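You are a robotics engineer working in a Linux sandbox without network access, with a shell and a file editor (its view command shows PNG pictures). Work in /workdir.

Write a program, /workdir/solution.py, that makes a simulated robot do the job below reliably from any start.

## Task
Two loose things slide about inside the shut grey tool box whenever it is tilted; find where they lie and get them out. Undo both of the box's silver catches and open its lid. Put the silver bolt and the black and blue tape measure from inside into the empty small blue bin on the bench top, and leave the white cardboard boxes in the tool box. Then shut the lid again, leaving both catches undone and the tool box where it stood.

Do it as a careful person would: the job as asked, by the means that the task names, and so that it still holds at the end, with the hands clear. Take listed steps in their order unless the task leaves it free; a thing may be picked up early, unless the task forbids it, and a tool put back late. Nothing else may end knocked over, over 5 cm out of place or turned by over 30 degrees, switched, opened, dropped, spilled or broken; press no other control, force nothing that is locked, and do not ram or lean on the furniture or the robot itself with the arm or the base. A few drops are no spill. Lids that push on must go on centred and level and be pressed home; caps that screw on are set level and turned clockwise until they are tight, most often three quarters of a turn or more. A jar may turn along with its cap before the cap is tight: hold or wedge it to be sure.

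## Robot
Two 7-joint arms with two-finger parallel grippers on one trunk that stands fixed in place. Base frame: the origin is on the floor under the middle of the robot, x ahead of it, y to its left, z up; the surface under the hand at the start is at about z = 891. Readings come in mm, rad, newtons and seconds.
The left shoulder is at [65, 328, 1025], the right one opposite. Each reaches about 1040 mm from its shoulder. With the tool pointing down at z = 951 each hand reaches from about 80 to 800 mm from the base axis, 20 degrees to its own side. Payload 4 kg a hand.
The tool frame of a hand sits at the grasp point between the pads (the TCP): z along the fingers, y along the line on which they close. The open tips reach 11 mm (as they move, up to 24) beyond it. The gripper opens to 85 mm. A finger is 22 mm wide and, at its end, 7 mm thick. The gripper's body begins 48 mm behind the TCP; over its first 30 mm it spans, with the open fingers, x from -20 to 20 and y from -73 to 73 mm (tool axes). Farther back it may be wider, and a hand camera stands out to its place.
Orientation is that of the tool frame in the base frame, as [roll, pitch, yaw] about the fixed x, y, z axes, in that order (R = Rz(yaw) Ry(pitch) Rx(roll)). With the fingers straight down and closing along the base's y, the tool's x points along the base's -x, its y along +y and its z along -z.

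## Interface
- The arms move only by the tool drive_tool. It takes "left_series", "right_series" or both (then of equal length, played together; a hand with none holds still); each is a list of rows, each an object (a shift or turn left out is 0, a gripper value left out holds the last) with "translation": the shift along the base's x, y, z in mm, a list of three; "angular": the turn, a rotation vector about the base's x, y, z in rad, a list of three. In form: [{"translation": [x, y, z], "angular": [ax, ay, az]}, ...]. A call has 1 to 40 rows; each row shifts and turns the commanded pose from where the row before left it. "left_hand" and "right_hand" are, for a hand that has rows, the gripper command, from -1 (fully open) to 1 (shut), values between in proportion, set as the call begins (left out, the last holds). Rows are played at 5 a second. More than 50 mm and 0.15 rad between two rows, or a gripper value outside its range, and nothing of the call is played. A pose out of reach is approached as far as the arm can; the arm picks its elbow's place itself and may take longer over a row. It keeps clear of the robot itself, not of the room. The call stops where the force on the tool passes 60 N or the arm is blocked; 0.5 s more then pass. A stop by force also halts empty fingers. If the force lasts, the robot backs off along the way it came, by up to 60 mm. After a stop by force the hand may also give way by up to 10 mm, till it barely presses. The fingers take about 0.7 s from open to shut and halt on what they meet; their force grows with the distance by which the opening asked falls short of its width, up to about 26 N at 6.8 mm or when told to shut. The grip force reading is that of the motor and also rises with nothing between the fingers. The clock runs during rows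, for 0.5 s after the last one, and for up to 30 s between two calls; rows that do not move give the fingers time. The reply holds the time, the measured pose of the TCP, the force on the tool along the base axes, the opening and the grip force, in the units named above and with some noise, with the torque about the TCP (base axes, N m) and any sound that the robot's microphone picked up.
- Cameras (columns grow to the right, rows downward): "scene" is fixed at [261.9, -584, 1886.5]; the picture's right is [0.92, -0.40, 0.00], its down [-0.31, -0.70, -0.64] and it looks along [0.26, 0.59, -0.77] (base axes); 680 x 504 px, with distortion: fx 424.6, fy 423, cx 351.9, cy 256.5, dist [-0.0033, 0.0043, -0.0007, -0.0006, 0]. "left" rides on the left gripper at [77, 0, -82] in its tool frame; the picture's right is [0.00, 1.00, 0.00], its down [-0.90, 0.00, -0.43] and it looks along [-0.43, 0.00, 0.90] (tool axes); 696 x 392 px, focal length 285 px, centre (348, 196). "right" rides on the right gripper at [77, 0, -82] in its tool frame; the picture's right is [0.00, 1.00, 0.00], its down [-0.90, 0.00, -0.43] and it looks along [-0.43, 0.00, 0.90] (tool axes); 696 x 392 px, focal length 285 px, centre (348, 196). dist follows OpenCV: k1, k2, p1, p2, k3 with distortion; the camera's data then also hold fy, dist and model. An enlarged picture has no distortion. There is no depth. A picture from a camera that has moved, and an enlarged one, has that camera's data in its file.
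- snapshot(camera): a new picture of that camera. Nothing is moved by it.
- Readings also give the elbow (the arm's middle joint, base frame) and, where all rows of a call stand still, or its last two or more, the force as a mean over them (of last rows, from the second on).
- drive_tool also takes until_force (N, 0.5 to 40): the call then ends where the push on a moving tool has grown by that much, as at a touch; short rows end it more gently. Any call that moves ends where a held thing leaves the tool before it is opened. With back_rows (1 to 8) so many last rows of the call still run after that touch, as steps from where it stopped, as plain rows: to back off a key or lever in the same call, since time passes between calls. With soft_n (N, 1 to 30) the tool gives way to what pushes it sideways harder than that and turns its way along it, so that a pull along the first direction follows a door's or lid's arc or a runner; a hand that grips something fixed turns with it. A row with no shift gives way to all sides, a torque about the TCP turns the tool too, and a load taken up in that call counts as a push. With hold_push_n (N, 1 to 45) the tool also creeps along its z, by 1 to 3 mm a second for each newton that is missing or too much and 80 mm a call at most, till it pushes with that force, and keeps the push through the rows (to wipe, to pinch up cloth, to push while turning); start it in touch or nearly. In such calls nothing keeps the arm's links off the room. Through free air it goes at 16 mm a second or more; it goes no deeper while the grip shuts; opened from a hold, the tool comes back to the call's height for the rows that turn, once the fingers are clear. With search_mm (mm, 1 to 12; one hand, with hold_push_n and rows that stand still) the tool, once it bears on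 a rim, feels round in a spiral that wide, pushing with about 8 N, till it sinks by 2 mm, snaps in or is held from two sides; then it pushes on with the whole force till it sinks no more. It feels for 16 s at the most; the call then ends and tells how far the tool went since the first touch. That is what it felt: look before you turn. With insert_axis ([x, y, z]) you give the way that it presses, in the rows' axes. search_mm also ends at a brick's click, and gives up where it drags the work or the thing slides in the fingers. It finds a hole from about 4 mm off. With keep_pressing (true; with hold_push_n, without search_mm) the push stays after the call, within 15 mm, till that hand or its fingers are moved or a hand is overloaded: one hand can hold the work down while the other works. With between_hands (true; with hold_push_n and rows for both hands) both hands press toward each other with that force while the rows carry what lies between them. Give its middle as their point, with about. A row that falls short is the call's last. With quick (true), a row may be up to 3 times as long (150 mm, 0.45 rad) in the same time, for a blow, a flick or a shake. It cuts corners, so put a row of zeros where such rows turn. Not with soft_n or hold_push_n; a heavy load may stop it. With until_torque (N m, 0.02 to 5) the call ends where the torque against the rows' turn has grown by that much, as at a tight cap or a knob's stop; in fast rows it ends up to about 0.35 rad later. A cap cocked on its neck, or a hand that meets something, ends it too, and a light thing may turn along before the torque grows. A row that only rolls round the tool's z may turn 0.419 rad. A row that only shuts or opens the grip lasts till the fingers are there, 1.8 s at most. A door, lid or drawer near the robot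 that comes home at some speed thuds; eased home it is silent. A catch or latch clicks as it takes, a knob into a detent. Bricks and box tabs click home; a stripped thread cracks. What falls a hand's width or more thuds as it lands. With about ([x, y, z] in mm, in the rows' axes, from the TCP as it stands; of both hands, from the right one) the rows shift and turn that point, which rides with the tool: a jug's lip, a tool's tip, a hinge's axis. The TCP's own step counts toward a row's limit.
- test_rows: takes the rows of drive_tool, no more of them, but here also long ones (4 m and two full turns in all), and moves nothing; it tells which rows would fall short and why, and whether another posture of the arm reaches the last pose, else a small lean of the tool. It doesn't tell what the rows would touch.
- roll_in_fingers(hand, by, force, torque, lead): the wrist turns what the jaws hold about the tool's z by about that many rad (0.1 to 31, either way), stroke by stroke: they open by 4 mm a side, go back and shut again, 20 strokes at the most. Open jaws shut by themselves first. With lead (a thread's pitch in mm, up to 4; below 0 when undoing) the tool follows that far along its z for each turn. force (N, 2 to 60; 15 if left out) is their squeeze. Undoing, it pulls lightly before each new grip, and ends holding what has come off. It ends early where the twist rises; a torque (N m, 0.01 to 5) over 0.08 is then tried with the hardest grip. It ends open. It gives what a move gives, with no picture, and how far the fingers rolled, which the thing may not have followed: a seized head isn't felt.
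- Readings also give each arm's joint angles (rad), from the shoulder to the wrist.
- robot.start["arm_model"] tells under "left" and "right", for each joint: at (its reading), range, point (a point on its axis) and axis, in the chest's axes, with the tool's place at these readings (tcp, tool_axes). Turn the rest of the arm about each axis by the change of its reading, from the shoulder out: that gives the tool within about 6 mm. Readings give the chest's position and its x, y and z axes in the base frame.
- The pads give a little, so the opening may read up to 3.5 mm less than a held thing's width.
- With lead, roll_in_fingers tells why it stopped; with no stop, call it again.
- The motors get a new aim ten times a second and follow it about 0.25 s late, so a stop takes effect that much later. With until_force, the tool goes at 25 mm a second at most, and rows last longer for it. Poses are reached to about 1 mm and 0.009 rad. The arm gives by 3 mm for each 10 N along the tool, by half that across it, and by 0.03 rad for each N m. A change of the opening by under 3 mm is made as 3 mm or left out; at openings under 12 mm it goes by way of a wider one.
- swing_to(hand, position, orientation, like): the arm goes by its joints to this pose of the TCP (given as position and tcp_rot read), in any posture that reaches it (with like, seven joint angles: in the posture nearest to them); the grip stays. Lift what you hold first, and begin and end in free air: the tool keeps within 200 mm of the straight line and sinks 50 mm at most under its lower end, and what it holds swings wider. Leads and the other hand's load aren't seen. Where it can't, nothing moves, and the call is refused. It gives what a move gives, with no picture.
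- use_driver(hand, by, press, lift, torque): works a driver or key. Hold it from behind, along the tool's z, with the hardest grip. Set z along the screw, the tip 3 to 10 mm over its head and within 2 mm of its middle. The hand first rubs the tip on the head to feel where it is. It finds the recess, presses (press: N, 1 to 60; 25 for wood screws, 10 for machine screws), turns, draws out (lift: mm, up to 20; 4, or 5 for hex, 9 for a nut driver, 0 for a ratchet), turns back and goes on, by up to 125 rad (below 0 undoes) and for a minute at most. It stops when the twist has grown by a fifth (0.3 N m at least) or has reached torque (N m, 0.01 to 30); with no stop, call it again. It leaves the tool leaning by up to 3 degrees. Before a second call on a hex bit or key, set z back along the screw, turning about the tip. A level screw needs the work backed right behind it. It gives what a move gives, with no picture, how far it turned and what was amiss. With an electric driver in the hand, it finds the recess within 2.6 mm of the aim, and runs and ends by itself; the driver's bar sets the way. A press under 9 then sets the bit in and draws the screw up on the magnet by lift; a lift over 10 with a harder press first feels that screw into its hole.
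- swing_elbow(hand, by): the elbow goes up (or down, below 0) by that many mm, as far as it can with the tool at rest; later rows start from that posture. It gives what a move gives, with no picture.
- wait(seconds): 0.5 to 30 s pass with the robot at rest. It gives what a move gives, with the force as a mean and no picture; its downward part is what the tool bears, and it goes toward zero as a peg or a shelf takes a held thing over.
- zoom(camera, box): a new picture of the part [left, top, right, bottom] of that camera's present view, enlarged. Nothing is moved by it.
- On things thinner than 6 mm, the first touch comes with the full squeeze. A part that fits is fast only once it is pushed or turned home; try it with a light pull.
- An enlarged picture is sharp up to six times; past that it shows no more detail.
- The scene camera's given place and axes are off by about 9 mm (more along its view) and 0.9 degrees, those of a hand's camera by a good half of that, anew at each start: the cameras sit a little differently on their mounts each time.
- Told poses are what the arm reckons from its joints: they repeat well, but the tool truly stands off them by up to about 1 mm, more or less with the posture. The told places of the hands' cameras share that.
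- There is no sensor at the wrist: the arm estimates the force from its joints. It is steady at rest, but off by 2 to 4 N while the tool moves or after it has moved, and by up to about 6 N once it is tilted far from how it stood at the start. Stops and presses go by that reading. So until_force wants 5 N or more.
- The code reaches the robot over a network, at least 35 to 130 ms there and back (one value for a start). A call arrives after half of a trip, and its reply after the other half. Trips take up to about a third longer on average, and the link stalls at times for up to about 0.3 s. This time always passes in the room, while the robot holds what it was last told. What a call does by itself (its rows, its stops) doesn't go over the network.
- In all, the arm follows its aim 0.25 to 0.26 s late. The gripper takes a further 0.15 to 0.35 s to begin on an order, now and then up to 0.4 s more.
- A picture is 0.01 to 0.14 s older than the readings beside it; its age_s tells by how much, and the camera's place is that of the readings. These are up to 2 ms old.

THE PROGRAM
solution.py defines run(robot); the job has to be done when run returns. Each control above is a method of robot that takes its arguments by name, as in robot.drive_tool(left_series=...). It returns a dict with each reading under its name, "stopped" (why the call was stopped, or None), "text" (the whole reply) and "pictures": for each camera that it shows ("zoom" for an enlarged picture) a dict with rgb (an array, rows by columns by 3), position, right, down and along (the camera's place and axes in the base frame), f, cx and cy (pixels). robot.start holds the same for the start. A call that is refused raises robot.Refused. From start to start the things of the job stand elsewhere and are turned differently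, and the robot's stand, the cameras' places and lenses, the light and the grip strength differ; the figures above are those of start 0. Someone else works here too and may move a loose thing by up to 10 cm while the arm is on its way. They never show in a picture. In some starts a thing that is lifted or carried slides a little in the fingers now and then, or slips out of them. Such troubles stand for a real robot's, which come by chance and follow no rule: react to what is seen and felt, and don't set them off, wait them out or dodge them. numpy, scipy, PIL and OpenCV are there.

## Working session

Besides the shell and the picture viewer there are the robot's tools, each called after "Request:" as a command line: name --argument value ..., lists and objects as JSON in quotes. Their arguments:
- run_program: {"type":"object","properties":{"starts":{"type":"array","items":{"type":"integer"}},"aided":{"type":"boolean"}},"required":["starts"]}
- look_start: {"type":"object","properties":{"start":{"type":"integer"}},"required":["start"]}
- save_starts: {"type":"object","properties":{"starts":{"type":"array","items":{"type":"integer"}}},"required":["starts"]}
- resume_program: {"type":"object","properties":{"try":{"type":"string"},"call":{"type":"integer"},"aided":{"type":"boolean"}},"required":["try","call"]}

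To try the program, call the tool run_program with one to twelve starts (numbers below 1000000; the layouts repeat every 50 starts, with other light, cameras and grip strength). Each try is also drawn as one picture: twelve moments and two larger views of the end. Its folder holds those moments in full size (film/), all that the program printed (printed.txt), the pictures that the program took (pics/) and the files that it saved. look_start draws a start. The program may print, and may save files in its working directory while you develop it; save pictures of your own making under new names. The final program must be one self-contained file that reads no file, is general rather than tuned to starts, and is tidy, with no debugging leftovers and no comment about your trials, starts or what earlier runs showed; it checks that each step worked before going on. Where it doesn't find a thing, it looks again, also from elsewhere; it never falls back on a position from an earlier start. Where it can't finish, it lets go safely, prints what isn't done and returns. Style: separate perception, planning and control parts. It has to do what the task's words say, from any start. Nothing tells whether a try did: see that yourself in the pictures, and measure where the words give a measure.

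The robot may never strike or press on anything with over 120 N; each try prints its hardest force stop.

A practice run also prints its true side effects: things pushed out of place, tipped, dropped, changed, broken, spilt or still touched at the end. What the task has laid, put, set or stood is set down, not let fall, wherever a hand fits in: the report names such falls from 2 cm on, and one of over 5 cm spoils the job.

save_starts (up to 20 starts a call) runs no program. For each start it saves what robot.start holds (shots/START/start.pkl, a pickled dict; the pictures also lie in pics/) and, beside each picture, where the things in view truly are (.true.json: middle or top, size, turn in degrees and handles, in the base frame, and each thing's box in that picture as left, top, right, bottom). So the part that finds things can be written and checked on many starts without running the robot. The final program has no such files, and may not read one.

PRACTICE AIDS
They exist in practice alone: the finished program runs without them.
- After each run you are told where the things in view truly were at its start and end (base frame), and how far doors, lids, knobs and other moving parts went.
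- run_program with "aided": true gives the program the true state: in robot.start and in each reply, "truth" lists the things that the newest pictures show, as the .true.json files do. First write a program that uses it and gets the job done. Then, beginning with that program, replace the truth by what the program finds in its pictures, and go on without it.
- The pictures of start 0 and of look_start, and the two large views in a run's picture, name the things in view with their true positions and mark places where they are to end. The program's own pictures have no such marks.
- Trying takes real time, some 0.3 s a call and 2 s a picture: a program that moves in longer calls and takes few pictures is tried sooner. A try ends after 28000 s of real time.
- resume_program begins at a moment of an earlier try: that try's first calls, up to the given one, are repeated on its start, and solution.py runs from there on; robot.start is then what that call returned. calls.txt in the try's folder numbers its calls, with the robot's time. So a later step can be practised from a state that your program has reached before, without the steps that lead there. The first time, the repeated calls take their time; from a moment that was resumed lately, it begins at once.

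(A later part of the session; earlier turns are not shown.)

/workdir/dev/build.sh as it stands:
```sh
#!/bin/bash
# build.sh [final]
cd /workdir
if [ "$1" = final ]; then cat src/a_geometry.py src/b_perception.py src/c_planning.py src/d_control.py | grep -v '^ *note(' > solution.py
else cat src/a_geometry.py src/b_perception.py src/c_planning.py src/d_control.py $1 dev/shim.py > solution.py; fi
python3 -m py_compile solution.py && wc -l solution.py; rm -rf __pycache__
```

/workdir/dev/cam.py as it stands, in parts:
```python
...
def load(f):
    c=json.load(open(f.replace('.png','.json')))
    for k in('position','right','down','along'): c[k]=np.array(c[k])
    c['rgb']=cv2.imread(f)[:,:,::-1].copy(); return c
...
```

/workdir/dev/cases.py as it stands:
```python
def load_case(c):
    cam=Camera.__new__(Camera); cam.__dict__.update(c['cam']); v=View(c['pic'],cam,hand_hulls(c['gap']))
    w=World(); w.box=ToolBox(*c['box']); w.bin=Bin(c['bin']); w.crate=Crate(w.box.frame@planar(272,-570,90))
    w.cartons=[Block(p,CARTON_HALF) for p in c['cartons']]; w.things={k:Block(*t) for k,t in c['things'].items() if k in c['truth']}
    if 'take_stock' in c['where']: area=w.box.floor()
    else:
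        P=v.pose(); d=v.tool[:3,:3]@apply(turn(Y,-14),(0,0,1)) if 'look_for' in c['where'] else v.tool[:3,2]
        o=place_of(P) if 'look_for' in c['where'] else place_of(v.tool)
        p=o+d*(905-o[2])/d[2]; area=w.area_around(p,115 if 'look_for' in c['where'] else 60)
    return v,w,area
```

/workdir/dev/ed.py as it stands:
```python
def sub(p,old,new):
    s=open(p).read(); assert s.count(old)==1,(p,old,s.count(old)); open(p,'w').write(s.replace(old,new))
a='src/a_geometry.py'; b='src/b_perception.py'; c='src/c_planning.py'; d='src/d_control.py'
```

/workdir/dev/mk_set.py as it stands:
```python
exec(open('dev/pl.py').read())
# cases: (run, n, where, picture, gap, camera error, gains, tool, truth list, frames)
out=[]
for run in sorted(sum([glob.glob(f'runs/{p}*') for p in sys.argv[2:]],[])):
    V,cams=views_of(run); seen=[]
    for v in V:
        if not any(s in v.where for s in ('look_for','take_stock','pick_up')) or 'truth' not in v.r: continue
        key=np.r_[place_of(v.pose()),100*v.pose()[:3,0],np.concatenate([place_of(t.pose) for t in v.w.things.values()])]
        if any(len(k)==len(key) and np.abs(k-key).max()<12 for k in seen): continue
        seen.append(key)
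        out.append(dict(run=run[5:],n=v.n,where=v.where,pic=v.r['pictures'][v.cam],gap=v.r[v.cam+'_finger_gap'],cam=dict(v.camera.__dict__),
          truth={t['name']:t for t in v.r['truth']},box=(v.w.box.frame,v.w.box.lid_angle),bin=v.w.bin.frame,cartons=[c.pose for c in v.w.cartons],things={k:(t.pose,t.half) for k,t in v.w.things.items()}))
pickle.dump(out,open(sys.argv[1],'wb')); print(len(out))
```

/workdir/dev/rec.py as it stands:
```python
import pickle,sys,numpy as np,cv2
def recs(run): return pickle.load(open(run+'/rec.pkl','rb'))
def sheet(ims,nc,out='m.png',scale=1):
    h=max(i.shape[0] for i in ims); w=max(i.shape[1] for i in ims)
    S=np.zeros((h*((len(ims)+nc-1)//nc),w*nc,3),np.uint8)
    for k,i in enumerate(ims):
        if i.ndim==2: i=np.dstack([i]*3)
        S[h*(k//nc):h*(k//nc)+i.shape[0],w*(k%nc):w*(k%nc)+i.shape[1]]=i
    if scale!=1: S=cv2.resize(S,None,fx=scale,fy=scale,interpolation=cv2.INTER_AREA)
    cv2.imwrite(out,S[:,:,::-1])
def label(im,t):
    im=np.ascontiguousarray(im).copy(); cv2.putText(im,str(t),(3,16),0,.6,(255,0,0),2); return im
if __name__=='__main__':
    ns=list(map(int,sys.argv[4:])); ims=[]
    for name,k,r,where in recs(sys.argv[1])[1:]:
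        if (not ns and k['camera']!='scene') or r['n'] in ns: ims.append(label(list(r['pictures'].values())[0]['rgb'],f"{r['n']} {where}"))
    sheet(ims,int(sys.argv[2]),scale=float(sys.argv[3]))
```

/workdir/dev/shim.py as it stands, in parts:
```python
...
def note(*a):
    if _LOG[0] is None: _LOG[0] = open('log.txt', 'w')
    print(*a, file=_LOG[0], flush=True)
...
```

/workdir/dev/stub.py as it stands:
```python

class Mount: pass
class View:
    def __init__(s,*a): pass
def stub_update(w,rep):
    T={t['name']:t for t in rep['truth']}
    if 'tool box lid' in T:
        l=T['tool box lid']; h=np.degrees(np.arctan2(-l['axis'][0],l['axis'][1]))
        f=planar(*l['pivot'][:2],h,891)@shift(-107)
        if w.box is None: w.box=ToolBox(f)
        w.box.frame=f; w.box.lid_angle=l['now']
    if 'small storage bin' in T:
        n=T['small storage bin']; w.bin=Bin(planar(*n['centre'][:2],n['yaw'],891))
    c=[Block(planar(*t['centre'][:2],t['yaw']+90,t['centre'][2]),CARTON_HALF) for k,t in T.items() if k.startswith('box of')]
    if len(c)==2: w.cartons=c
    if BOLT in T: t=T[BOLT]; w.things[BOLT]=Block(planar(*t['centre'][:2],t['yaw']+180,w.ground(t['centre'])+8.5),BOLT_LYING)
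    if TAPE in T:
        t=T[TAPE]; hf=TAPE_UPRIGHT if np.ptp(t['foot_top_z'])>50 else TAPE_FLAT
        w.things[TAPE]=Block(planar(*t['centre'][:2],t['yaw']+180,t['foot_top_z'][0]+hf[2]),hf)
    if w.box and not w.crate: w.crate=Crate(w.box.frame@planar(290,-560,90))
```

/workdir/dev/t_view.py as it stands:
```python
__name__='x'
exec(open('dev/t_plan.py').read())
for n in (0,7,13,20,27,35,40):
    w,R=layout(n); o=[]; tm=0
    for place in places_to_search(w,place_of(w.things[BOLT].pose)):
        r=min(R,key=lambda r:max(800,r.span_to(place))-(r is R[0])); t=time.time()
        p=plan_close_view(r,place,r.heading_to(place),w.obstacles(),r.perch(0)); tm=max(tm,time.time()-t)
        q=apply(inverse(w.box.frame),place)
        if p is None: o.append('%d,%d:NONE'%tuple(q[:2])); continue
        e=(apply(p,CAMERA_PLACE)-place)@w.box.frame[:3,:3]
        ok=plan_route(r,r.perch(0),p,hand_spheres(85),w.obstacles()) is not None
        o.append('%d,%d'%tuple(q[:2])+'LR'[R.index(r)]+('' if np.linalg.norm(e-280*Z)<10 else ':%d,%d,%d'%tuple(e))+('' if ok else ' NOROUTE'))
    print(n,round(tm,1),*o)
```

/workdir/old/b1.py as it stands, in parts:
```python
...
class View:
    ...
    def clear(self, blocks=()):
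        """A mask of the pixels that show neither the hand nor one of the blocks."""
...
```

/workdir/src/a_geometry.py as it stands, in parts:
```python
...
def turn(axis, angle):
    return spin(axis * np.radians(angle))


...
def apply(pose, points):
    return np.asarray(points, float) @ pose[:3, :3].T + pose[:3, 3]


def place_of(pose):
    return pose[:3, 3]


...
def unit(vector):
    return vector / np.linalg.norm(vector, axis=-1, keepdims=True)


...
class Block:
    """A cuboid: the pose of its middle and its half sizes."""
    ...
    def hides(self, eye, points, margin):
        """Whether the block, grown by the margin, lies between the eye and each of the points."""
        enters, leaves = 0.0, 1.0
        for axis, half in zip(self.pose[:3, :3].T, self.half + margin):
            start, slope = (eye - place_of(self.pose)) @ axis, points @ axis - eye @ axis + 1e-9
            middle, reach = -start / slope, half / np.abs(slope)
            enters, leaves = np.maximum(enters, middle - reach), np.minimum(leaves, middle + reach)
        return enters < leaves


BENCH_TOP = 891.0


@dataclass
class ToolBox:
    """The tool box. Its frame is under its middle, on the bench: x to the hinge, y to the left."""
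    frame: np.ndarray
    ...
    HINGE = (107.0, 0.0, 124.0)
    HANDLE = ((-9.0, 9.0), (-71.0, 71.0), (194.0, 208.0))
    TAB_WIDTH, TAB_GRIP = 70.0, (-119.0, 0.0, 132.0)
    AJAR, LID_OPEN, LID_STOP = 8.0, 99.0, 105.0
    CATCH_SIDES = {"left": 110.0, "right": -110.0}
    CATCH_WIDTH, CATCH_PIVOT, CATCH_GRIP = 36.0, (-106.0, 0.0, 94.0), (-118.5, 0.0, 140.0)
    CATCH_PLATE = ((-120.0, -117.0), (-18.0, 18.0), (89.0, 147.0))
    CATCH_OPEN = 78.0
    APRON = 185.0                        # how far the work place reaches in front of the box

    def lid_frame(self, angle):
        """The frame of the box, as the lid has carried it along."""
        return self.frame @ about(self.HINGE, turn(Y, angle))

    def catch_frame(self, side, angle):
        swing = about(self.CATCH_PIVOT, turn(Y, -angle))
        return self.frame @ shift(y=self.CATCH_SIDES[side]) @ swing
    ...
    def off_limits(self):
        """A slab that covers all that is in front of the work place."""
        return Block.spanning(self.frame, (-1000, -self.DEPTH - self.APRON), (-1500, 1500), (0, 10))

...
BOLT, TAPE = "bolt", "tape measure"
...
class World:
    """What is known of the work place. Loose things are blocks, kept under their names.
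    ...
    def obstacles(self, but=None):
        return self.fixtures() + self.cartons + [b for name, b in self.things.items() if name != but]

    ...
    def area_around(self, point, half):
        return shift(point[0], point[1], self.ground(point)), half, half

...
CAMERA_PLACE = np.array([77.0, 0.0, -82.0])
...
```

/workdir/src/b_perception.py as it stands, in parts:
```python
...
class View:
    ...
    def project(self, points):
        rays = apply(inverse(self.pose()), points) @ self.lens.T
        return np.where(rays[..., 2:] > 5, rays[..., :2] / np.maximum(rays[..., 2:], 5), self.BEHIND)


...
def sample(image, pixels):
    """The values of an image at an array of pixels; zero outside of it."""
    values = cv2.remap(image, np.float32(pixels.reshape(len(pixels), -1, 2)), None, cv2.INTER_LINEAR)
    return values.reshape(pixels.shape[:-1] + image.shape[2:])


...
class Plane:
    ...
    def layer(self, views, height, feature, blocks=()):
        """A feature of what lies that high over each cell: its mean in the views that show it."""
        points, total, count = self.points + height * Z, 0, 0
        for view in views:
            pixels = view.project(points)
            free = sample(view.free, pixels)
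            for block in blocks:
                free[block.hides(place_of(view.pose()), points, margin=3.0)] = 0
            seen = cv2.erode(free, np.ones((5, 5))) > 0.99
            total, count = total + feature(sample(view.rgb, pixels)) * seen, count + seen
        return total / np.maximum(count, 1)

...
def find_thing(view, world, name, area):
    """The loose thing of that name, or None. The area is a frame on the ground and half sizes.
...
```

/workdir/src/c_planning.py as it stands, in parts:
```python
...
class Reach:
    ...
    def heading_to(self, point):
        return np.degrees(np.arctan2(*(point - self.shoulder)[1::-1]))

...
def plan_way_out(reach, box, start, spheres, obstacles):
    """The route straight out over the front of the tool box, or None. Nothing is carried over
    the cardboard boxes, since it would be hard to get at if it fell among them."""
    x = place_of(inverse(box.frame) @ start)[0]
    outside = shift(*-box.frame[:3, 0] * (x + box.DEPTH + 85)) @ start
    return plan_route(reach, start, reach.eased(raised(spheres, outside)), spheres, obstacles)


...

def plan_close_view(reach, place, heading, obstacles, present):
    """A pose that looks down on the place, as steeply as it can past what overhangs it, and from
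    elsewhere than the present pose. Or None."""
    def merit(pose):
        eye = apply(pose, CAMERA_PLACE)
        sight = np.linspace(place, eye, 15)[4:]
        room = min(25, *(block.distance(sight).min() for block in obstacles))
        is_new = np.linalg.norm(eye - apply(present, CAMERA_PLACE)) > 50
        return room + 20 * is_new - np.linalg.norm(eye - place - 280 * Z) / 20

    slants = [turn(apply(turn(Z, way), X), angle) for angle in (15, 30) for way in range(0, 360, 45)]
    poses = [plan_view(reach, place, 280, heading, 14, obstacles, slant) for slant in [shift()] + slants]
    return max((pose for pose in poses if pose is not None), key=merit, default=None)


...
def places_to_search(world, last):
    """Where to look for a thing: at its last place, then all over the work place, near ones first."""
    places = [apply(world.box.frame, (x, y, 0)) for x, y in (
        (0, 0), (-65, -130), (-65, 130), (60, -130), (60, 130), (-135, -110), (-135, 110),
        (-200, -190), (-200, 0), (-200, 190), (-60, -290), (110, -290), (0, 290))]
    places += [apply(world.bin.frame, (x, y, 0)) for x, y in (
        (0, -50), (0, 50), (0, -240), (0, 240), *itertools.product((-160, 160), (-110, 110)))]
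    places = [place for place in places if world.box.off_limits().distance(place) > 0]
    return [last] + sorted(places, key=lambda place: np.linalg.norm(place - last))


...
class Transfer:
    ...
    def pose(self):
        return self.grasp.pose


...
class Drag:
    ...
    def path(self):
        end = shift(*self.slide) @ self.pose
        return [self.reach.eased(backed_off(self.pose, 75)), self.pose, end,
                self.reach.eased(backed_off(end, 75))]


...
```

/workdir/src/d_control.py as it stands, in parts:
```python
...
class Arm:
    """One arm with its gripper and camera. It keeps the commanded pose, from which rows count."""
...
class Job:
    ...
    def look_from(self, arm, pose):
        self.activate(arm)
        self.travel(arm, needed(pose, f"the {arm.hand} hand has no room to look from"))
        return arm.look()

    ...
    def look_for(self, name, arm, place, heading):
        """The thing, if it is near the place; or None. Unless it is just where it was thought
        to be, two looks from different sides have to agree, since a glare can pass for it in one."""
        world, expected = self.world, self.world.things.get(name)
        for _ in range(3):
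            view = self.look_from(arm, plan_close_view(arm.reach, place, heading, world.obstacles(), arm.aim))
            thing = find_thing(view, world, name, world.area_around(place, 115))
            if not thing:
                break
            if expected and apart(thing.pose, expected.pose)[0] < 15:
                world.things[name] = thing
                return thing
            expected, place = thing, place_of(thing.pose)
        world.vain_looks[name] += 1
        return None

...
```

View /workdir/m.png

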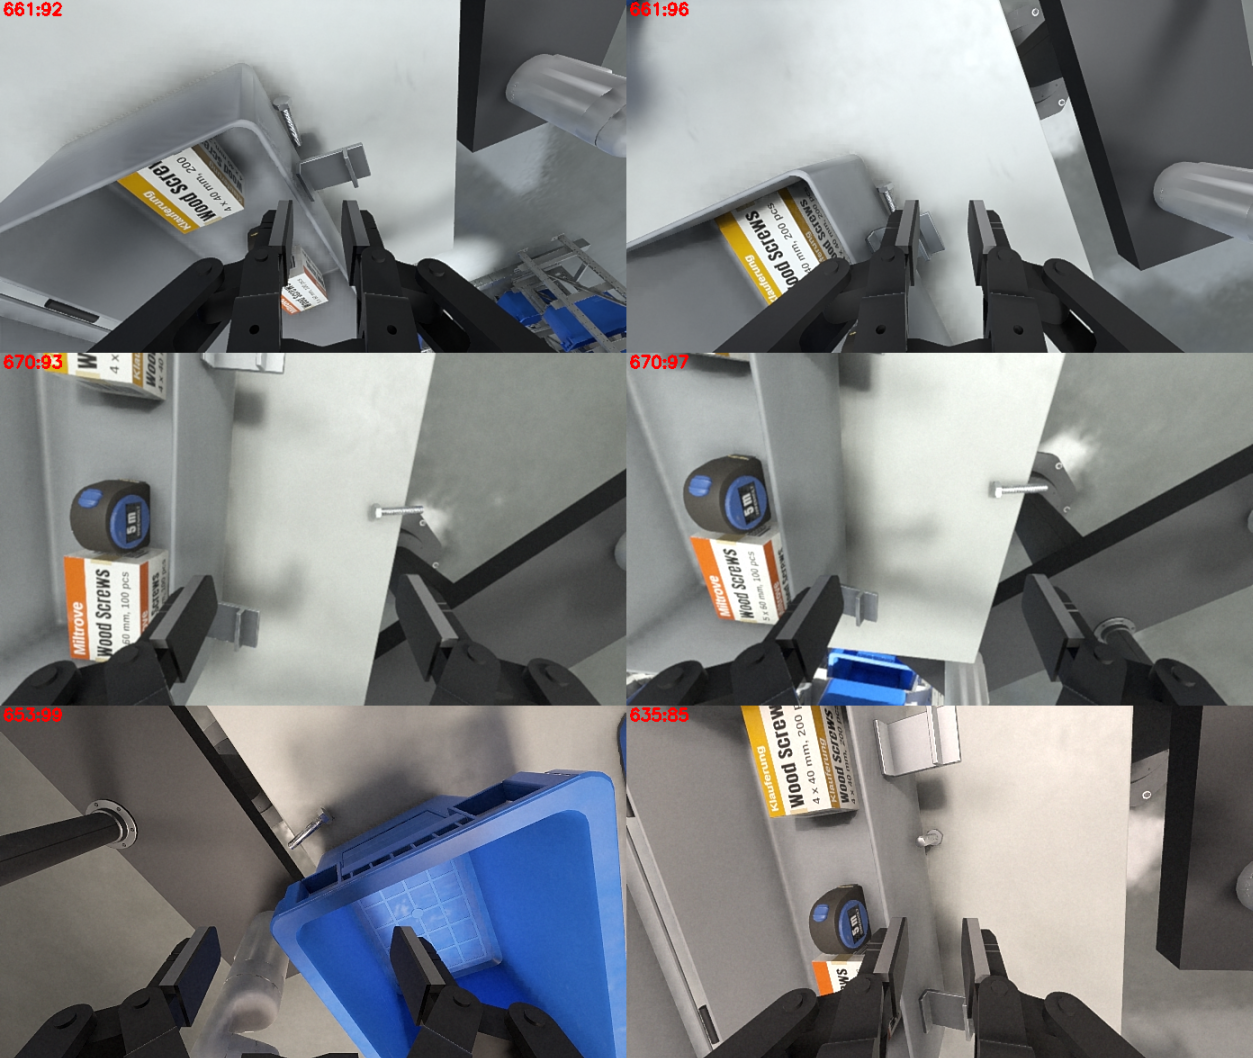

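```bash
cd /workdir && export OMP_NUM_THREADS=1 OPENBLAS_NUM_THREADS=1 && python3 dev/mk_set.py dev/set29.pkl 029 && cat > dev/t_one.py <<'EOF'
exec(open('dev/pl.py').read()); exec(open('dev/cases.py').read())
C={c['run'][:3]+':'+c['run'][9:]+':'+str(c['n']):c for f in sys.argv[1].split(',') for c in pickle.load(open(f,'rb'))}
out=[]; note=lambda *a: out.append(f'{a[0][0]}{a[1]}')
_h=Block.hides
for key in sys.argv[2:]:
    if key not in C: print(key,'?'); continue
    c=C[key]; v,w,area=load_case(c); p=np.array(c['truth'][BOLT]['centre']); area=w.area_around(p,25); out.clear()
    for slab in (1,0):
        for part in (0,0.05,0.1):
            Block.hides=lambda s,eye,pts,margin: _h(s,eye,pts+part*(eye-pts),margin)
            bl=w.obstacles(but=BOLT)+[w.box.off_limits()]*slab
            (find_upright_bolt if p[2]>912 else find_lying_bolt)(v,area,bl)
    (find_upright_bolt if p[2]>912 else find_lying_bolt)(v,area,[])
    print(key,*out)
EOF
python3 dev/t_one.py dev/set29.pkl,dev/set28.pkl 029:661:92 029:661:96 029:661:100 029:670:93 029:670:97 029:653:88 029:653:99 029:653:107 029:635:85 029:635:89 029:635:93 029:635:109 028:677:96 028:640:106 028:640:114 028:635:82 028:635:86
```

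```text
510
029:661:92 b0.34 b0.48 b0.58 b0.34 b0.48 b0.58 b0.98
029:661:96 b0.17 b0.32 b0.37 b0.17 b0.32 b0.37 b0.41
029:661:100 b0.21 b0.32 b0.49 b0.21 b0.32 b0.49 b0.87
029:670:93 b0.48 b0.86 b0.86 b0.86 b0.86 b0.86 b0.86
029:670:97 b0.51 b1.05 b1.05 b1.05 b1.05 b1.05 b1.05
029:653:88 b0.64 b0.65 b0.65 b0.65 b0.65 b0.65 b0.65
029:653:99 b0.56 b0.59 b0.59 b0.59 b0.59 b0.59 b0.59
029:653:107 ?
029:635:85 u0.46 u0.49 u0.46 u0.46 u0.49 u0.46 u0.38
029:635:89 u0.01 u0.01 u0.01 u0.01 u0.01 u0.01 u0.2
029:635:93 u0.48 u0.49 u0.45 u0.48 u0.49 u0.45 u0.38Traceback (most recent call last):
  File "/workdir/dev/t_one.py", line 7, in <module>
    c=C[key]; v,w,area=load_case(c); p=np.array(c['truth'][BOLT]['centre']); area=w.area_around(p,25); out.clear()
                                                ~~~~~~~~~~^^^^^^
KeyError: 'bolt'
```

```bash
cd /workdir && export OMP_NUM_THREADS=1 OPENBLAS_NUM_THREADS=1 && cat > /tmp/ov1.py <<'EOF'
_h=Block.hides
Block.hides=lambda s,eye,pts,margin: _h(s,eye,pts+0.08*(eye-pts),margin)
EOF
cat > /tmp/ov2.py <<'EOF'
_h=Block.hides
Block.hides=lambda s,eye,pts,margin: _h(s,eye,pts+0.08*(eye-pts),margin)
World.screens=lambda s,name: s.obstacles(but=name)
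EOF
sed -i 's/^for p in P\[:k\].*/print(*[" ".join(map(str,p[:3])) for p in P[:k]],sep="; ")/' dev/t_find.py
for o in "" /tmp/ov1.py /tmp/ov2.py; do python3 dev/t_find.py dev/set29.pkl bolt 22 $o | cut -c1-2500; done
```

```text
96 pos [0.3  0.35 0.42 0.97 1.27] err [  4.15  18.6  110.13] 463 neg [0.33 0.52 0.7  0.83]
0.3 029:635:93 look; 0.33 029:661:92 look; 0.35 029:661:185 look; 0.35 029:661:335 look; 0.37 029:635:317 look; 0.38 029:635:170 look; 0.39 029:635:309 look; 0.39 029:635:399 look; 0.4 029:635:85 look; 0.41 029:661:189 look; 0.44 029:661:432 look; 0.45 029:661:428 look; 0.49 029:670:93 look; 0.51 029:670:380 look; 0.51 029:670:384 look; 0.52 029:670:97 look; 0.57 029:653:99 look; 0.6 029:653:115 look; 0.63 029:653:111 look; 0.63 029:653:88 look; 0.65 029:653:131 close; 0.68 029:653:92 look
0.83 029:677:184:575:19 look; 0.8 029:670:170:252:343 look; 0.77 029:670:457:256:354 look; 0.76 029:670:416:243:267 look; 0.76 029:635:369:498:-176 look; 0.74 029:677:180:614:60 look; 0.71 029:670:461:253:288 look; 0.71 029:661:143:363:-358 look; 0.7 029:670:453:347:388 look; 0.7 029:661:154:477:-326 look; 0.7 029:658:184:475:-566 look; 0.68 029:661:483:452:-226 look; 0.66 029:670:174:239:283 look; 0.66 029:670:166:349:383 look; 0.66 029:661:396:486:-305 look; 0.64 029:661:385:352:-305 look; 0.61 029:664:242:397:-262 look; 0.61 029:661:255:383:-318 look; 0.61 029:653:147:275:-434 look; 0.59 029:677:407:427:192 look; 0.59 029:664:222:397:-221 look; 0.59 029:661:324:336:-338 look
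96 pos [0.43 0.47 0.71 0.98 1.27] err [  3.25  24.   135.33] 463 neg [0.46 0.63 0.8  0.87]
0.43 029:635:170 look; 0.43 029:635:399 look; 0.47 029:635:309 look; 0.47 029:635:85 look; 0.48 029:635:317 look; 0.5 029:635:93 look; 0.58 029:661:185 look; 0.58 029:661:92 look; 0.59 029:661:335 look; 0.7 029:653:115 look; 0.72 029:636:63 stock; 0.72 029:650:82 stock; 0.73 029:653:99 look; 0.76 029:653:88 look; 0.76 029:661:428 look; 0.78 029:653:92 look; 0.79 029:635:72 close; 0.8 029:661:181 look; 0.83 029:636:112 close; 0.83 029:655:73 close; 0.83 029:677:73 stock; 0.84 029:640:64 stock
0.87 029:653:126:216:-127 look; 0.86 029:635:163:280:-380 look; 0.85 029:677:99:126:330 look; 0.84 029:635:392:281:-379 look; 0.83 029:661:483:452:-225 look; 0.83 029:635:481:279:-379 look; 0.83 029:635:253:280:-379 look; 0.82 029:655:150:306:-22 look; 0.81 029:677:184:575:19 look; 0.8 029:670:170:252:343 look; 0.79 029:635:369:499:-174 look; 0.78 029:655:146:305:-11 look; 0.77 029:677:348:131:331 look; 0.77 029:670:457:256:354 look; 0.76 029:670:416:243:267 look; 0.76 029:661:169:247:-477 look; 0.76 029:653:88:236:-38 look; 0.74 029:677:180:614:60 look; 0.74 029:661:154:477:-328 look; 0.73 029:661:411:248:-476 look; 0.73 029:661:143:363:-358 look; 0.73 029:653:99:237:-121 look
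96 pos [0.43 0.47 0.71 0.98 1.27] err [  3.25  24.   135.33] 463 neg [0.46 0.63 0.8  0.87]
0.43 029:635:170 look; 0.43 029:635:399 look; 0.47 029:635:309 look; 0.47 029:635:85 look; 0.48 029:635:317 look; 0.5 029:635:93 look; 0.58 029:661:185 look; 0.58 029:661:92 look; 0.59 029:661:335 look; 0.7 029:653:115 look; 0.72 029:636:63 stock; 0.72 029:650:82 stock; 0.73 029:653:99 look; 0.76 029:653:88 look; 0.76 029:661:428 look; 0.78 029:653:92 look; 0.79 029:635:72 close; 0.8 029:661:181 look; 0.83 029:636:112 close; 0.83 029:655:73 close; 0.83 029:677:73 stock; 0.84 029:640:64 stock
0.87 029:653:126:216:-127 look; 0.86 029:635:163:280:-380 look; 0.85 029:677:99:126:330 look; 0.84 029:635:392:281:-379 look; 0.83 029:661:483:452:-225 look; 0.83 029:635:481:279:-379 look; 0.83 029:635:253:280:-379 look; 0.82 029:655:150:306:-22 look; 0.81 029:677:184:575:19 look; 0.8 029:670:170:252:343 look; 0.79 029:635:369:499:-174 look; 0.78 029:655:146:305:-11 look; 0.77 029:677:348:131:331 look; 0.77 029:670:457:256:354 look; 0.76 029:670:416:243:267 look; 0.76 029:661:169:247:-477 look; 0.76 029:653:88:236:-38 look; 0.74 029:677:180:614:60 look; 0.74 029:661:154:477:-328 look; 0.73 029:661:411:248:-476 look; 0.73 029:661:143:363:-358 look; 0.73 029:653:99:237:-121 look
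```

```bash
cd /workdir && export OMP_NUM_THREADS=1 OPENBLAS_NUM_THREADS=1 && cat > /tmp/e.py <<'EOF'
exec(open('dev/ed.py').read())
sub(b,'''        """A feature of what lies that high over each cell: its mean in the views that show it."""
''','''        """A feature of what lies that high over each cell: its mean in the views that show it.
        The feet of the blocks hide nothing, so that what lies against them is seen whole."""
''')
sub(b,'''            pixels = view.project(points)
            free = sample(view.free, pixels)
            for block in blocks:
                free[block.hides(place_of(view.pose()), points, margin=3.0)] = 0
''','''            pixels, eye = view.project(points), place_of(view.pose())
            free, nearer = sample(view.free, pixels), points + 20 * unit(eye - points)
            for block in blocks:
                free[block.hides(eye, nearer, margin=3.0)] = 0
''')
sub(a,'APRON = 185.0 ','APRON = 195.0 ')
sub(a,'(-1500, 1500), (0, 10))','(-1500, 1500), (0, 30))')
sub(c,'''(60, 130), (-135, -110), (-135, 110),
        (-200, -190), (-200, 0), (-200, 190), (-60, -290), (110, -290), (0, 290))]''','''(60, 130), (-120, -110), (-120, 0), (-120, 110),
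        (-200, -190), (-200, 0), (-200, 190), (-60, -290), (110, -290), (0, 290))]''')
sub(c,'box.DEPTH + 85','box.DEPTH + 72')
EOF
python3 /tmp/e.py; python3 dev/t_view.py | cut -c1-330 | head -4; (python3 dev/t_find.py dev/set.pkl,dev/set19.pkl,dev/set22.pkl,dev/set23.pkl,dev/set28.pkl,dev/set29.pkl bolt 40 > /tmp/b.txt; python3 dev/t_find.py dev/set22.pkl,dev/set28.pkl,dev/set29.pkl tape 14 > /tmp/t.txt; cat /tmp/b.txt /tmp/t.txt)
```

```text
0 0.8 0,-50L 0,0L:0,-72,270 60,-130L -65,-130L -120,0L:-51,-51,270 -120,-110L:145,64,230 60,130L -65,130L -120,110L:136,0,244 -200,0L -200,-190L -60,-290L -158,-248L 110,-290R:9,21,279 -200,190L -5,-386R:-67,-10,322 0,290L -168,-438L -173,-537R -16,-606R:-67,14,322 -183,-727R
7 0.4 0,-50L 0,0L:0,-72,270 60,-130L -65,-130L -120,0L:-51,-51,270 -120,-110L:144,63,231 60,130L -65,130L -120,110L:140,0,242 -200,0L -200,-190L -60,-290L -196,-203L 110,-290L -31,-327L:10,-10,279 -200,190L 0,290L -189,-393L -186,-492L -24,-547R:-68,2,322 -179,-682R
13 0.5 0,-50L 0,0L:0,-72,270 60,-130L -65,-130L -120,0L:-51,-51,270 -120,-110L:146,68,228 60,130L -65,130L -120,110L:140,0,242 -200,0L -200,-190L -60,-290L 110,-290L -200,190L -85,-373L:0,0,330 0,290L -280,-306L -215,-485L -10,-580R:-68,0,322 -180,-578L -115,-757R
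20 0.6 0,-49L 0,0L:0,-72,270 60,-129L -64,-130L -119,0L:-56,-4,274 -119,-109L:140,0,242 60,129L -64,130L -119,110L:160,-51,223 -199,0L -199,-189L -59,-290R:-34,14,327 -67,-300R:-32,14,328 110,-290L:-62,44,269 -242,-191L -199,190L 0,290L -219,-379R -41,-518R:-76,71,312 -207,-478R -184,-667R:-66,75,314
Still running in the background as job /tmp/bash_jobs.1000/c8600be933e2 (pid 9564).
```

```bash
cat /tmp/b.txt /tmp/t.txt
```

```text
652 pos [0.34 0.57 0.82 1.13 1.35] err [ 2.85  7.49 23.8 ] 1338 neg [0.43 0.57 0.67 0.92]
0.34 029:635:93 look; 0.38 029:635:170 look; 0.4 029:635:317 look; 0.41 029:635:399 look; 0.42 028:640:189 look; 0.42 029:635:309 look; 0.44 029:635:85 look; 0.47 023:547:329 look; 0.47 029:661:92 look; 0.48 023:547:88 look; 0.51 023:547:333 look; 0.52 023:547:84 look; 0.56 018:215:109 look; 0.57 028:636:105 look; 0.57 028:636:148 close; 0.58 029:661:185 look; 0.59 023:547:128 look; 0.59 029:661:335 look; 0.6 023:547:325 look; 0.61 018:217:120 look; 0.62 023:547:103 look; 0.63 023:547:341 look; 0.64 023:547:108 look; 0.64 023:547:211 look; 0.64 023:547:410 look; 0.64 023:547:418 look; 0.67 022:422:78 stock; 0.68 023:547:414 look; 0.69 016:20:100 close; 0.69 028:634:82 stock; 0.69 028:636:96 look; 0.69 029:670:93 look; 0.7 021:221:79 stock; 0.71 029:653:131 close; 0.72 029:636:63 stock; 0.72 029:650:82 stock; 0.73 018:211:60 stock; 0.73 021:329:61 stock; 0.73 028:636:63 stock; 0.74 023:547:124 look
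0.92 028:640:157:395:-172 look; 0.83 029:677:184:575:19 look; 0.83 029:661:483:454:-226 look; 0.8 029:670:170:252:343 look; 0.78 029:635:369:499:-172 look; 0.77 029:670:457:256:354 look; 0.76 029:670:416:243:267 look; 0.76 021:307:115:551:125 look; 0.75 027:620:86:625:-187 look; 0.75 018:215:141:501:-311 look; 0.74 029:677:180:614:60 look; 0.73 029:661:154:477:-326 look; 0.73 029:661:143:363:-358 look; 0.72 029:655:146:305:-11 look; 0.72 027:602:133:297:-379 look; 0.71 029:670:461:253:288 look; 0.71 028:632:118:440:-206 look; 0.71 027:616:89:498:-430 look; 0.71 027:613:111:555:178 look; 0.71 018:210:146:390:-291 look; 0.7 029:670:453:347:388 look; 0.69 029:635:325:600:171 look; 0.68 029:653:147:275:-434 look; 0.68 023:547:239:418:-126 look; 0.68 015:120:82:619:-187 look; 0.68 015:120:124:624:-187 look; 0.67 029:661:396:477:-326 look; 0.67 029:653:161:554:127 look; 0.67 027:630:96:654:127 look; 0.67 023:528:89:411:-398 look; 0.67 019:320:127:625:-193 look; 0.67 018:217:99:312:-249 look; 0.66 029:670:174:239:283 look; 0.66 029:670:166:349:383 look; 0.66 029:658:184:474:-566 look; 0.66 029:636:136:602:178 look; 0.66 028:635:214:414:-169 look; 0.65 029:655:150:307:-21 look; 0.65 027:620:139:622:-184 look; 0.64 029:664:96:569:145 look
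543 pos [0.36 0.53 0.7  0.8  0.88] err [2.2  4.5  7.06] 935 neg [0.11 0.25 0.32 0.37]
0.36 029:661:232 look; 0.37 021:304:201 look; 0.37 028:635:198 look; 0.37 029:635:223 look; 0.41 028:640:149 look; 0.44 029:650:98 look; 0.45 021:305:183 close; 0.47 029:670:140 look; 0.5 021:305:169 close; 0.51 028:640:134 look; 0.52 022:406:94 look; 0.53 021:305:155 close; 0.53 029:635:113 look; 0.53 029:677:77 look
0.37 029:664:370:546:-180 look; 0.36 029:661:506:594:-431 look; 0.36 029:661:263:594:-433 look; 0.36 029:635:464:549:-162 look; 0.36 029:635:144:544:-160 look; 0.36 028:640:213:548:-190 look; 0.36 028:640:209:550:-197 look; 0.36 028:640:205:552:-198 look; 0.36 028:640:142:542:-201 look; 0.36 028:640:138:540:-205 look; 0.35 029:635:477:521:-345 look; 0.35 029:635:235:551:-156 look; 0.35 028:635:406:547:-174 look; 0.34 028:635:210:553:-117 look
```

```bash
cd /workdir && export OMP_NUM_THREADS=1 OPENBLAS_NUM_THREADS=1 && cat > /tmp/e.py <<'EOF'
exec(open('dev/ed.py').read())
sub(c,'''        sight = np.linspace(place, eye, 15)[4:]
''','''        sight = np.linspace(place, eye, 80)[20:]
''')
EOF
python3 /tmp/e.py; python3 dev/t_view.py | cut -c1-250
```

```text
0 0.7 0,-50L 0,0L:0,-72,270 60,-130L -65,-130L -120,0L:-51,-51,270 -120,-110L:145,64,230 60,130L -65,130L -120,110L:136,0,244 -200,0L -200,-190L -60,-290L -158,-248L 110,-290R:9,21,279 -200,190L -5,-386R:-67,-10,322 0,290L -168,-438L -173,-537R -16,-
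7 0.4 0,-50L 0,0L:0,-72,270 60,-130L -65,-130L -120,0L:-51,-51,270 -120,-110L:144,63,231 60,130L -65,130L -120,110L:140,0,242 -200,0L -200,-190L -60,-290L -196,-203L 110,-290L -31,-327L:10,-10,279 -200,190L 0,290L -189,-393L -186,-492L -24,-547R:-68,
13 0.4 0,-50L 0,0L:0,-72,270 60,-130L -65,-130L -120,0L:-51,-51,270 -120,-110L:146,68,228 60,130L -65,130L -120,110L:140,0,242 -200,0L -200,-190L -60,-290L 110,-290L -200,190L -85,-373L:0,0,330 0,290L -280,-306L -215,-485L -10,-580R:-68,0,322 -180,-5
20 0.5 0,-49L 0,0L:0,-72,270 60,-129L -64,-130L -119,0L:-56,-4,274 -119,-109L:140,0,242 60,129L -64,130L -119,110L:160,-51,223 -199,0L -199,-189L -59,-290R:-34,14,327 -67,-300R:-32,14,328 110,-290L:-62,44,269 -242,-191L -199,190L 0,290L -219,-379R -4
27 0.8 0,-50L 0,0L:13,-81,267 60,-130L -65,-129L -120,0L:-51,-51,270 -120,-110L:-57,146,231 59,129L -65,130L -120,110L:144,-63,231 -200,0L -200,-190L -60,-290L 110,-290L -153,-297L -200,190L 0,290L -12,-448L:-60,60,318 -179,-485L -193,-584L -43,-666L
35 0.4 0,-50L 0,0L:0,-72,270 60,-130L -65,-130L -120,0L:-51,51,270 -120,-110L:147,70,226 60,130L -65,130L -120,110L:140,0,242 -200,0L -200,-190L -137,-254L -60,-290L 110,-290L -200,190L 0,290L 0,-408L:8,105,312 -167,-442L -182,-541L -34,-625R:-68,6,3
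40 0.6 0,-50L 0,0L:0,-72,270 60,-130L -65,-130L -120,0L:-51,-51,270 -120,-110L:140,0,242 60,130L -65,130L -120,110L:140,0,242 -200,0L -185,-159L -17,-278L:23,-20,278 -200,-190L -60,-290L:31,-29,276 110,-290R:33,30,276 -200,190L 0,290L -172,-349L -165
```

```bash
cd /workdir && export OMP_NUM_THREADS=1 OPENBLAS_NUM_THREADS=1 && cat > /tmp/e.py <<'EOF'
exec(open('dev/ed.py').read())
s=open(c).read()
old=s[s.index('def plan_close_view'):s.index('    slants = [turn(apply')]
sub(c,old,'''def plan_close_view(reach, place, heading, obstacles, present):
    """A pose that looks down on the place, as steeply as it can past what overhangs it, and from
    elsewhere than the present pose. Or None."""
    def merit(pose):
        eye = apply(pose, CAMERA_PLACE)
        hidden = np.mean([np.any([block.hides(eye, around, margin) for block in obstacles], axis=0)
                          for margin in (2, 8, 14)])
        is_new = np.linalg.norm(eye - apply(present, CAMERA_PLACE)) > 50
        return 0.4 * is_new - hidden - np.linalg.norm(eye - place - 280 * Z) / 1000

    around = np.array([apply(turn(Z, way), (20, 0, 10)) for way in range(0, 360, 20)]) + place
''')
sub(d,'''            view = self.look_from(arm, plan_close_view(arm.reach, place, heading, world.obstacles(), arm.aim))
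            thing = find_thing(view, world, name, world.area_around(place, 115))
''','''            pose = plan_close_view(arm.reach, place, heading, world.obstacles(but=name), arm.aim)
            thing = find_thing(self.look_from(arm, pose), world, name, world.area_around(place, 115))
''')
sub('dev/t_view.py','r.heading_to(place),w.obstacles()','r.heading_to(place),w.obstacles(but=BOLT)')
EOF
python3 /tmp/e.py; python3 dev/t_view.py | cut -c1-450
```

```text
0 0.7 0,-50L 0,0L 60,-130L -65,-130L -120,0L -120,-110L:0,-139,242 60,130L -65,130L -120,110L:0,-139,242 -200,0L -200,-190L -60,-290L -158,-248L 110,-290R:9,21,279 -200,190L -5,-386R:-60,60,318 0,290L -168,-438L -173,-537R -16,-606R:-67,14,322 -183,-727R
7 0.4 0,-50L 0,0L 60,-130L -65,-130L -120,0L -120,-110L:0,-139,242 60,130L -65,130L -120,110L:0,-139,242 -200,0L -200,-190L -60,-290L -196,-203L 110,-290L -31,-327L:10,-10,279 -200,190L 0,290L -189,-393L -186,-492L -24,-547R:-68,2,322 -179,-682R
13 0.5 0,-50L 0,0L 60,-130L -65,-130L -120,0L -120,-110L:0,-139,242 60,130L -65,130L -120,110L:0,140,242 -200,0L -200,-190L -60,-290L 110,-290L -200,190L -85,-373L:0,0,330 0,290L -280,-306L -215,-485L -10,-580R:-68,0,322 -180,-578L -115,-757R
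20 0.5 0,-49L 0,0L 60,-129L -64,-130L -119,0L -119,-109L:-98,98,242 60,129L -64,130L -119,110L:0,-139,242 -199,0L -199,-189L -59,-290R:-34,14,327 -67,-300R:-32,14,328 110,-290L:-62,44,269 -242,-191L -199,190L 0,290L -219,-379R -41,-518R:-76,71,312 -207,-478R -184,-667R:-66,75,314
27 0.8 0,-50L 0,0L 60,-130L -65,-129L -120,0L -120,-110L:-57,146,231 59,129L -65,130L -120,110L:0,140,242 -200,0L -200,-190L -60,-290L 110,-290L -153,-297L -200,190L 0,290L -12,-448L:-60,60,318 -179,-485L -193,-584L -43,-666L:-51,51,270 -219,-772L
35 0.4 0,-50L 0,0L 60,-130L -65,-130L -120,0L -120,-110L:0,-139,242 60,130L -65,130L -120,110L:0,-139,242 -200,0L -200,-190L -137,-254L -60,-290L 110,-290L -200,190L 0,290L 0,-408L:-60,60,318 -167,-442L -182,-541L -34,-625R:-68,6,322 -212,-729R
40 0.7 0,-50L 0,0L 60,-130L -65,-130L -120,0L -120,-110L:0,-139,242 60,130L -65,130L -120,110L:0,140,242 -200,0L -185,-159L -17,-278L:23,-20,278 -200,-190L -60,-290L:31,-29,276 110,-290R:33,30,276 -200,190L 0,290L -172,-349L -165,-448L -1,-497R:-68,2,322 -152,-638R
```

```bash
cd /workdir && export OMP_NUM_THREADS=1 OPENBLAS_NUM_THREADS=1 && cat > /tmp/e.py <<'EOF'
exec(open('dev/ed.py').read())
sub(a,'''        return enters < leaves

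''','''        return enters < leaves


def hidden(points, eye, blocks, margin):
    """Which of the points lie behind a block. What lies against its foot is still seen whole."""
    nearer = points + 22 * unit(eye - points)
    return np.any([block.hides(eye, nearer, margin) for block in blocks], axis=0)

''')
sub(b,'''        """A feature of what lies that high over each cell: its mean in the views that show it.
        The feet of the blocks hide nothing, so that what lies against them is seen whole."""
''','''        """A feature of what lies that high over each cell: its mean in the views that show it."""
''')
sub(b,'''            pixels, eye = view.project(points), place_of(view.pose())
            free, nearer = sample(view.free, pixels), points + 20 * unit(eye - points)
            for block in blocks:
                free[block.hides(eye, nearer, margin=3.0)] = 0
''','''            pixels = view.project(points)
            free = sample(view.free, pixels) * ~hidden(points, place_of(view.pose()), blocks, 3.0)
''')
sub(c,'''        hidden = np.mean([np.any([block.hides(eye, around, margin) for block in obstacles], axis=0)
                          for margin in (2, 8, 14)])
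''','''        unseen = np.mean([hidden(around, eye, obstacles, margin) for margin in (2, 6, 12)])
''')
sub(c,'0.4 * is_new - hidden -','0.4 * is_new - unseen -')
sub(c,'(20, 0, 10)) for way in range(0, 360, 20)])','(18, 0, 8)) for way in range(0, 360, 20)])')
sub(c,'(-120, -110), (-120, 0), (-120, 110)','(-115, -110), (-115, 0), (-115, 110)')
EOF
python3 /tmp/e.py; python3 dev/t_view.py | cut -c1-200; cat dev/mk_put.py; grep -n "FOLD" src/*.py
```

```text
0 0.8 0,-50L 0,0L:0,-139,242 60,-130L:29,20,277 -65,-130L -115,0L:-140,0,242 -115,-110L:0,-139,242 60,130L:14,4,279 -65,130L -115,110L:0,140,242 -200,0L -200,-190L -60,-290L -158,-248L 110,-290R:9,21,
7 0.4 0,-50L 0,0L:0,-139,242 60,-130L:20,24,278 -65,-130L -115,0L:-72,0,270 -115,-110L:0,-139,242 60,130L:14,0,279 -65,130L -115,110L:0,-139,242 -200,0L -200,-190L -60,-290L -196,-203L 110,-290L -31,-
13 0.5 0,-50L 0,0L:0,-139,242 60,-130L:18,20,278 -65,-130L -115,0L:-72,0,270 -115,-110L:0,-139,242 60,130L:14,-5,279 -65,130L -115,110L:0,-139,242 -200,0L -200,-190L -60,-290L 110,-290L -200,190L -85,
20 0.6 0,-49L 0,0L:-18,-114,254 60,-129L:20,-2,279 -64,-130L -114,0L:-139,0,242 -114,-110L:-98,98,242 60,129L -64,130L -114,110L:0,-139,242 -199,0L -199,-189L -59,-290R:-34,14,327 -67,-300R:-32,14,328
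27 0.8 0,-50L 0,0L:0,-139,242 60,-130L:15,9,279 -65,-129L -115,0L:-72,0,270 -115,-110L:-57,146,231 59,129L -65,130L -115,109L:0,140,242 -200,0L -200,-190L -60,-290L 110,-290L -153,-297L -200,190L 0,29
35 0.4 0,-50L 0,0L:0,-139,242 60,-130L:17,19,278 -65,-130L -115,0L:-72,0,270 -115,-110L:0,-139,242 60,130L:14,-4,279 -65,130L -115,110L:0,-139,242 -200,0L -200,-190L -137,-254L -60,-290L 110,-290L -20
40 0.7 0,-50L 0,0L:0,-139,242 60,-130L:20,26,277 -65,-130L -115,0L:-140,0,242 -115,-110L:0,-139,242 60,130L:14,4,279 -65,130L -115,110L:0,-139,242 -200,0L -185,-159L -17,-278L:23,-20,278 -200,-190L -6
# mk_put.py layout:name:x:y:z:turn[:lean] ...  -> dev/x_put.py
exec(open('dev/t_plan.py').read().split("def desc")[0])
T={}
for a in sys.argv[1:]:
    f=a.split(':'); w,_=layout(int(f[0])%50); T.setdefault(tuple(np.r_[w.bin.frame[:2,3],w.box.frame[:2,3]].round().tolist()),{})[{'b':BOLT,'t':TAPE}[f[1]]]=[float(x) for x in f[2:]]+[0]*(7-len(f))
open('dev/x_put.py','w').write(f'''

# ---------------- development only: drops a thing at a chosen place ----------------
_T={T!r}
_plain_set_down = Job.set_down
def _put(self, arm, to_bin):
    w=self.world; key=min(_T,key=lambda k:np.linalg.norm(k-np.r_[w.bin.frame[:2,3],w.box.frame[:2,3]]))
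    c=_T[key].pop(arm.grasp.name,None)
    if c is None: return _plain_set_down(self, arm, to_bin)
    held=arm.aim@arm.grasp.load.pose
    h=heading_of(inverse(w.box.frame)@held)+c[3]
    goal=w.box.frame@planar(c[0],c[1],h,c[2])@turn(X,c[4])@inverse(arm.grasp.load.pose)
    goal=arm.reach.eased(goal)
    up=arm.reach.eased(shift(z=max(0,1085-goal[2,3]))@goal)
    arm.follow([up]); arm.follow([goal],until_force=8)
    note('INJECT',arm.grasp.name,c)
    arm.set_gap(min(85,arm.grasp.width+(8 if arm.grasp.name==BOLT else 40))); g=arm.grasp; arm.grasp=None
    arm.follow([up]); arm.set_gap(0); arm.grasp=g
    raise Trouble('injected drop of the '+g.name)
Job.set_down=_put
''')
src/c_planning.py:10:    STRETCH, FOLD = 0.975, 270.0
src/c_planning.py:48:        if not self.FOLD / (self.upper_arm + self.forearm) < self.stretch(pose) <= self.STRETCH:
```

```bash
cd /workdir && cat > dev/x_dropb.py <<'EOF'


# ---------------- development only: opens the fingers once while the bolt is outside the box ----------------
_plain_drive = Arm._drive
_state = {}
def _dropping_drive(self, path, **options):
    import sys
    f = sys._getframe(1); names = []
    while f: names.append(f.f_code.co_name); f = f.f_back
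    rng = np.random.default_rng(int(np.sum(self.robot.start['pictures']['left']['rgb'])))
    if self.grasp and self.grasp.name == BOLT and 'hover' in names and len(path) > 4 and not _state:
        _state[0] = 1
        k = int(rng.integers(0, int(0.75 * len(path))))
        if k: _plain_drive(self, path[:k], **options)
        note('INJECT', self.grasp.name, k, len(path), place_of(self.pose).round())
        _plain_drive(self, [], **{self.hand + '_hand': 1 - 2 * (self.grasp.width + 8) / 85})
        _plain_drive(self, [], **{self.hand + '_hand': 1.0})
        return False
    return _plain_drive(self, path, **options)
Arm._drive = _dropping_drive
EOF
dev/build.sh dev/x_dropb.py; grep -n "def hidden" -A4 src/a_geometry.py; sed -n '/^def plan_close_view/,/^def pinch_pose/p' src/c_planning.py
```

```text
1979 solution.py
133:def hidden(points, eye, blocks, margin):
134-    """Which of the points lie behind a block. What lies against its foot is still seen whole."""
135-    nearer = points + 22 * unit(eye - points)
136-    return np.any([block.hides(eye, nearer, margin) for block in blocks], axis=0)
137-
def plan_close_view(reach, place, heading, obstacles, present):
    """A pose that looks down on the place, as steeply as it can past what overhangs it, and from
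    elsewhere than the present pose. Or None."""
    def merit(pose):
        eye = apply(pose, CAMERA_PLACE)
        unseen = np.mean([hidden(around, eye, obstacles, margin) for margin in (2, 6, 12)])
        is_new = np.linalg.norm(eye - apply(present, CAMERA_PLACE)) > 50
        return 0.4 * is_new - unseen - np.linalg.norm(eye - place - 280 * Z) / 1000

    around = np.array([apply(turn(Z, way), (18, 0, 8)) for way in range(0, 360, 20)]) + place
    slants = [turn(apply(turn(Z, way), X), angle) for angle in (15, 30) for way in range(0, 360, 45)]
    poses = [plan_view(reach, place, 280, heading, 14, obstacles, slant) for slant in [shift()] + slants]
    return max((pose for pose in poses if pose is not None), key=merit, default=None)


def pinch_pose(box, point, width, pitch, outward=0.0):
```

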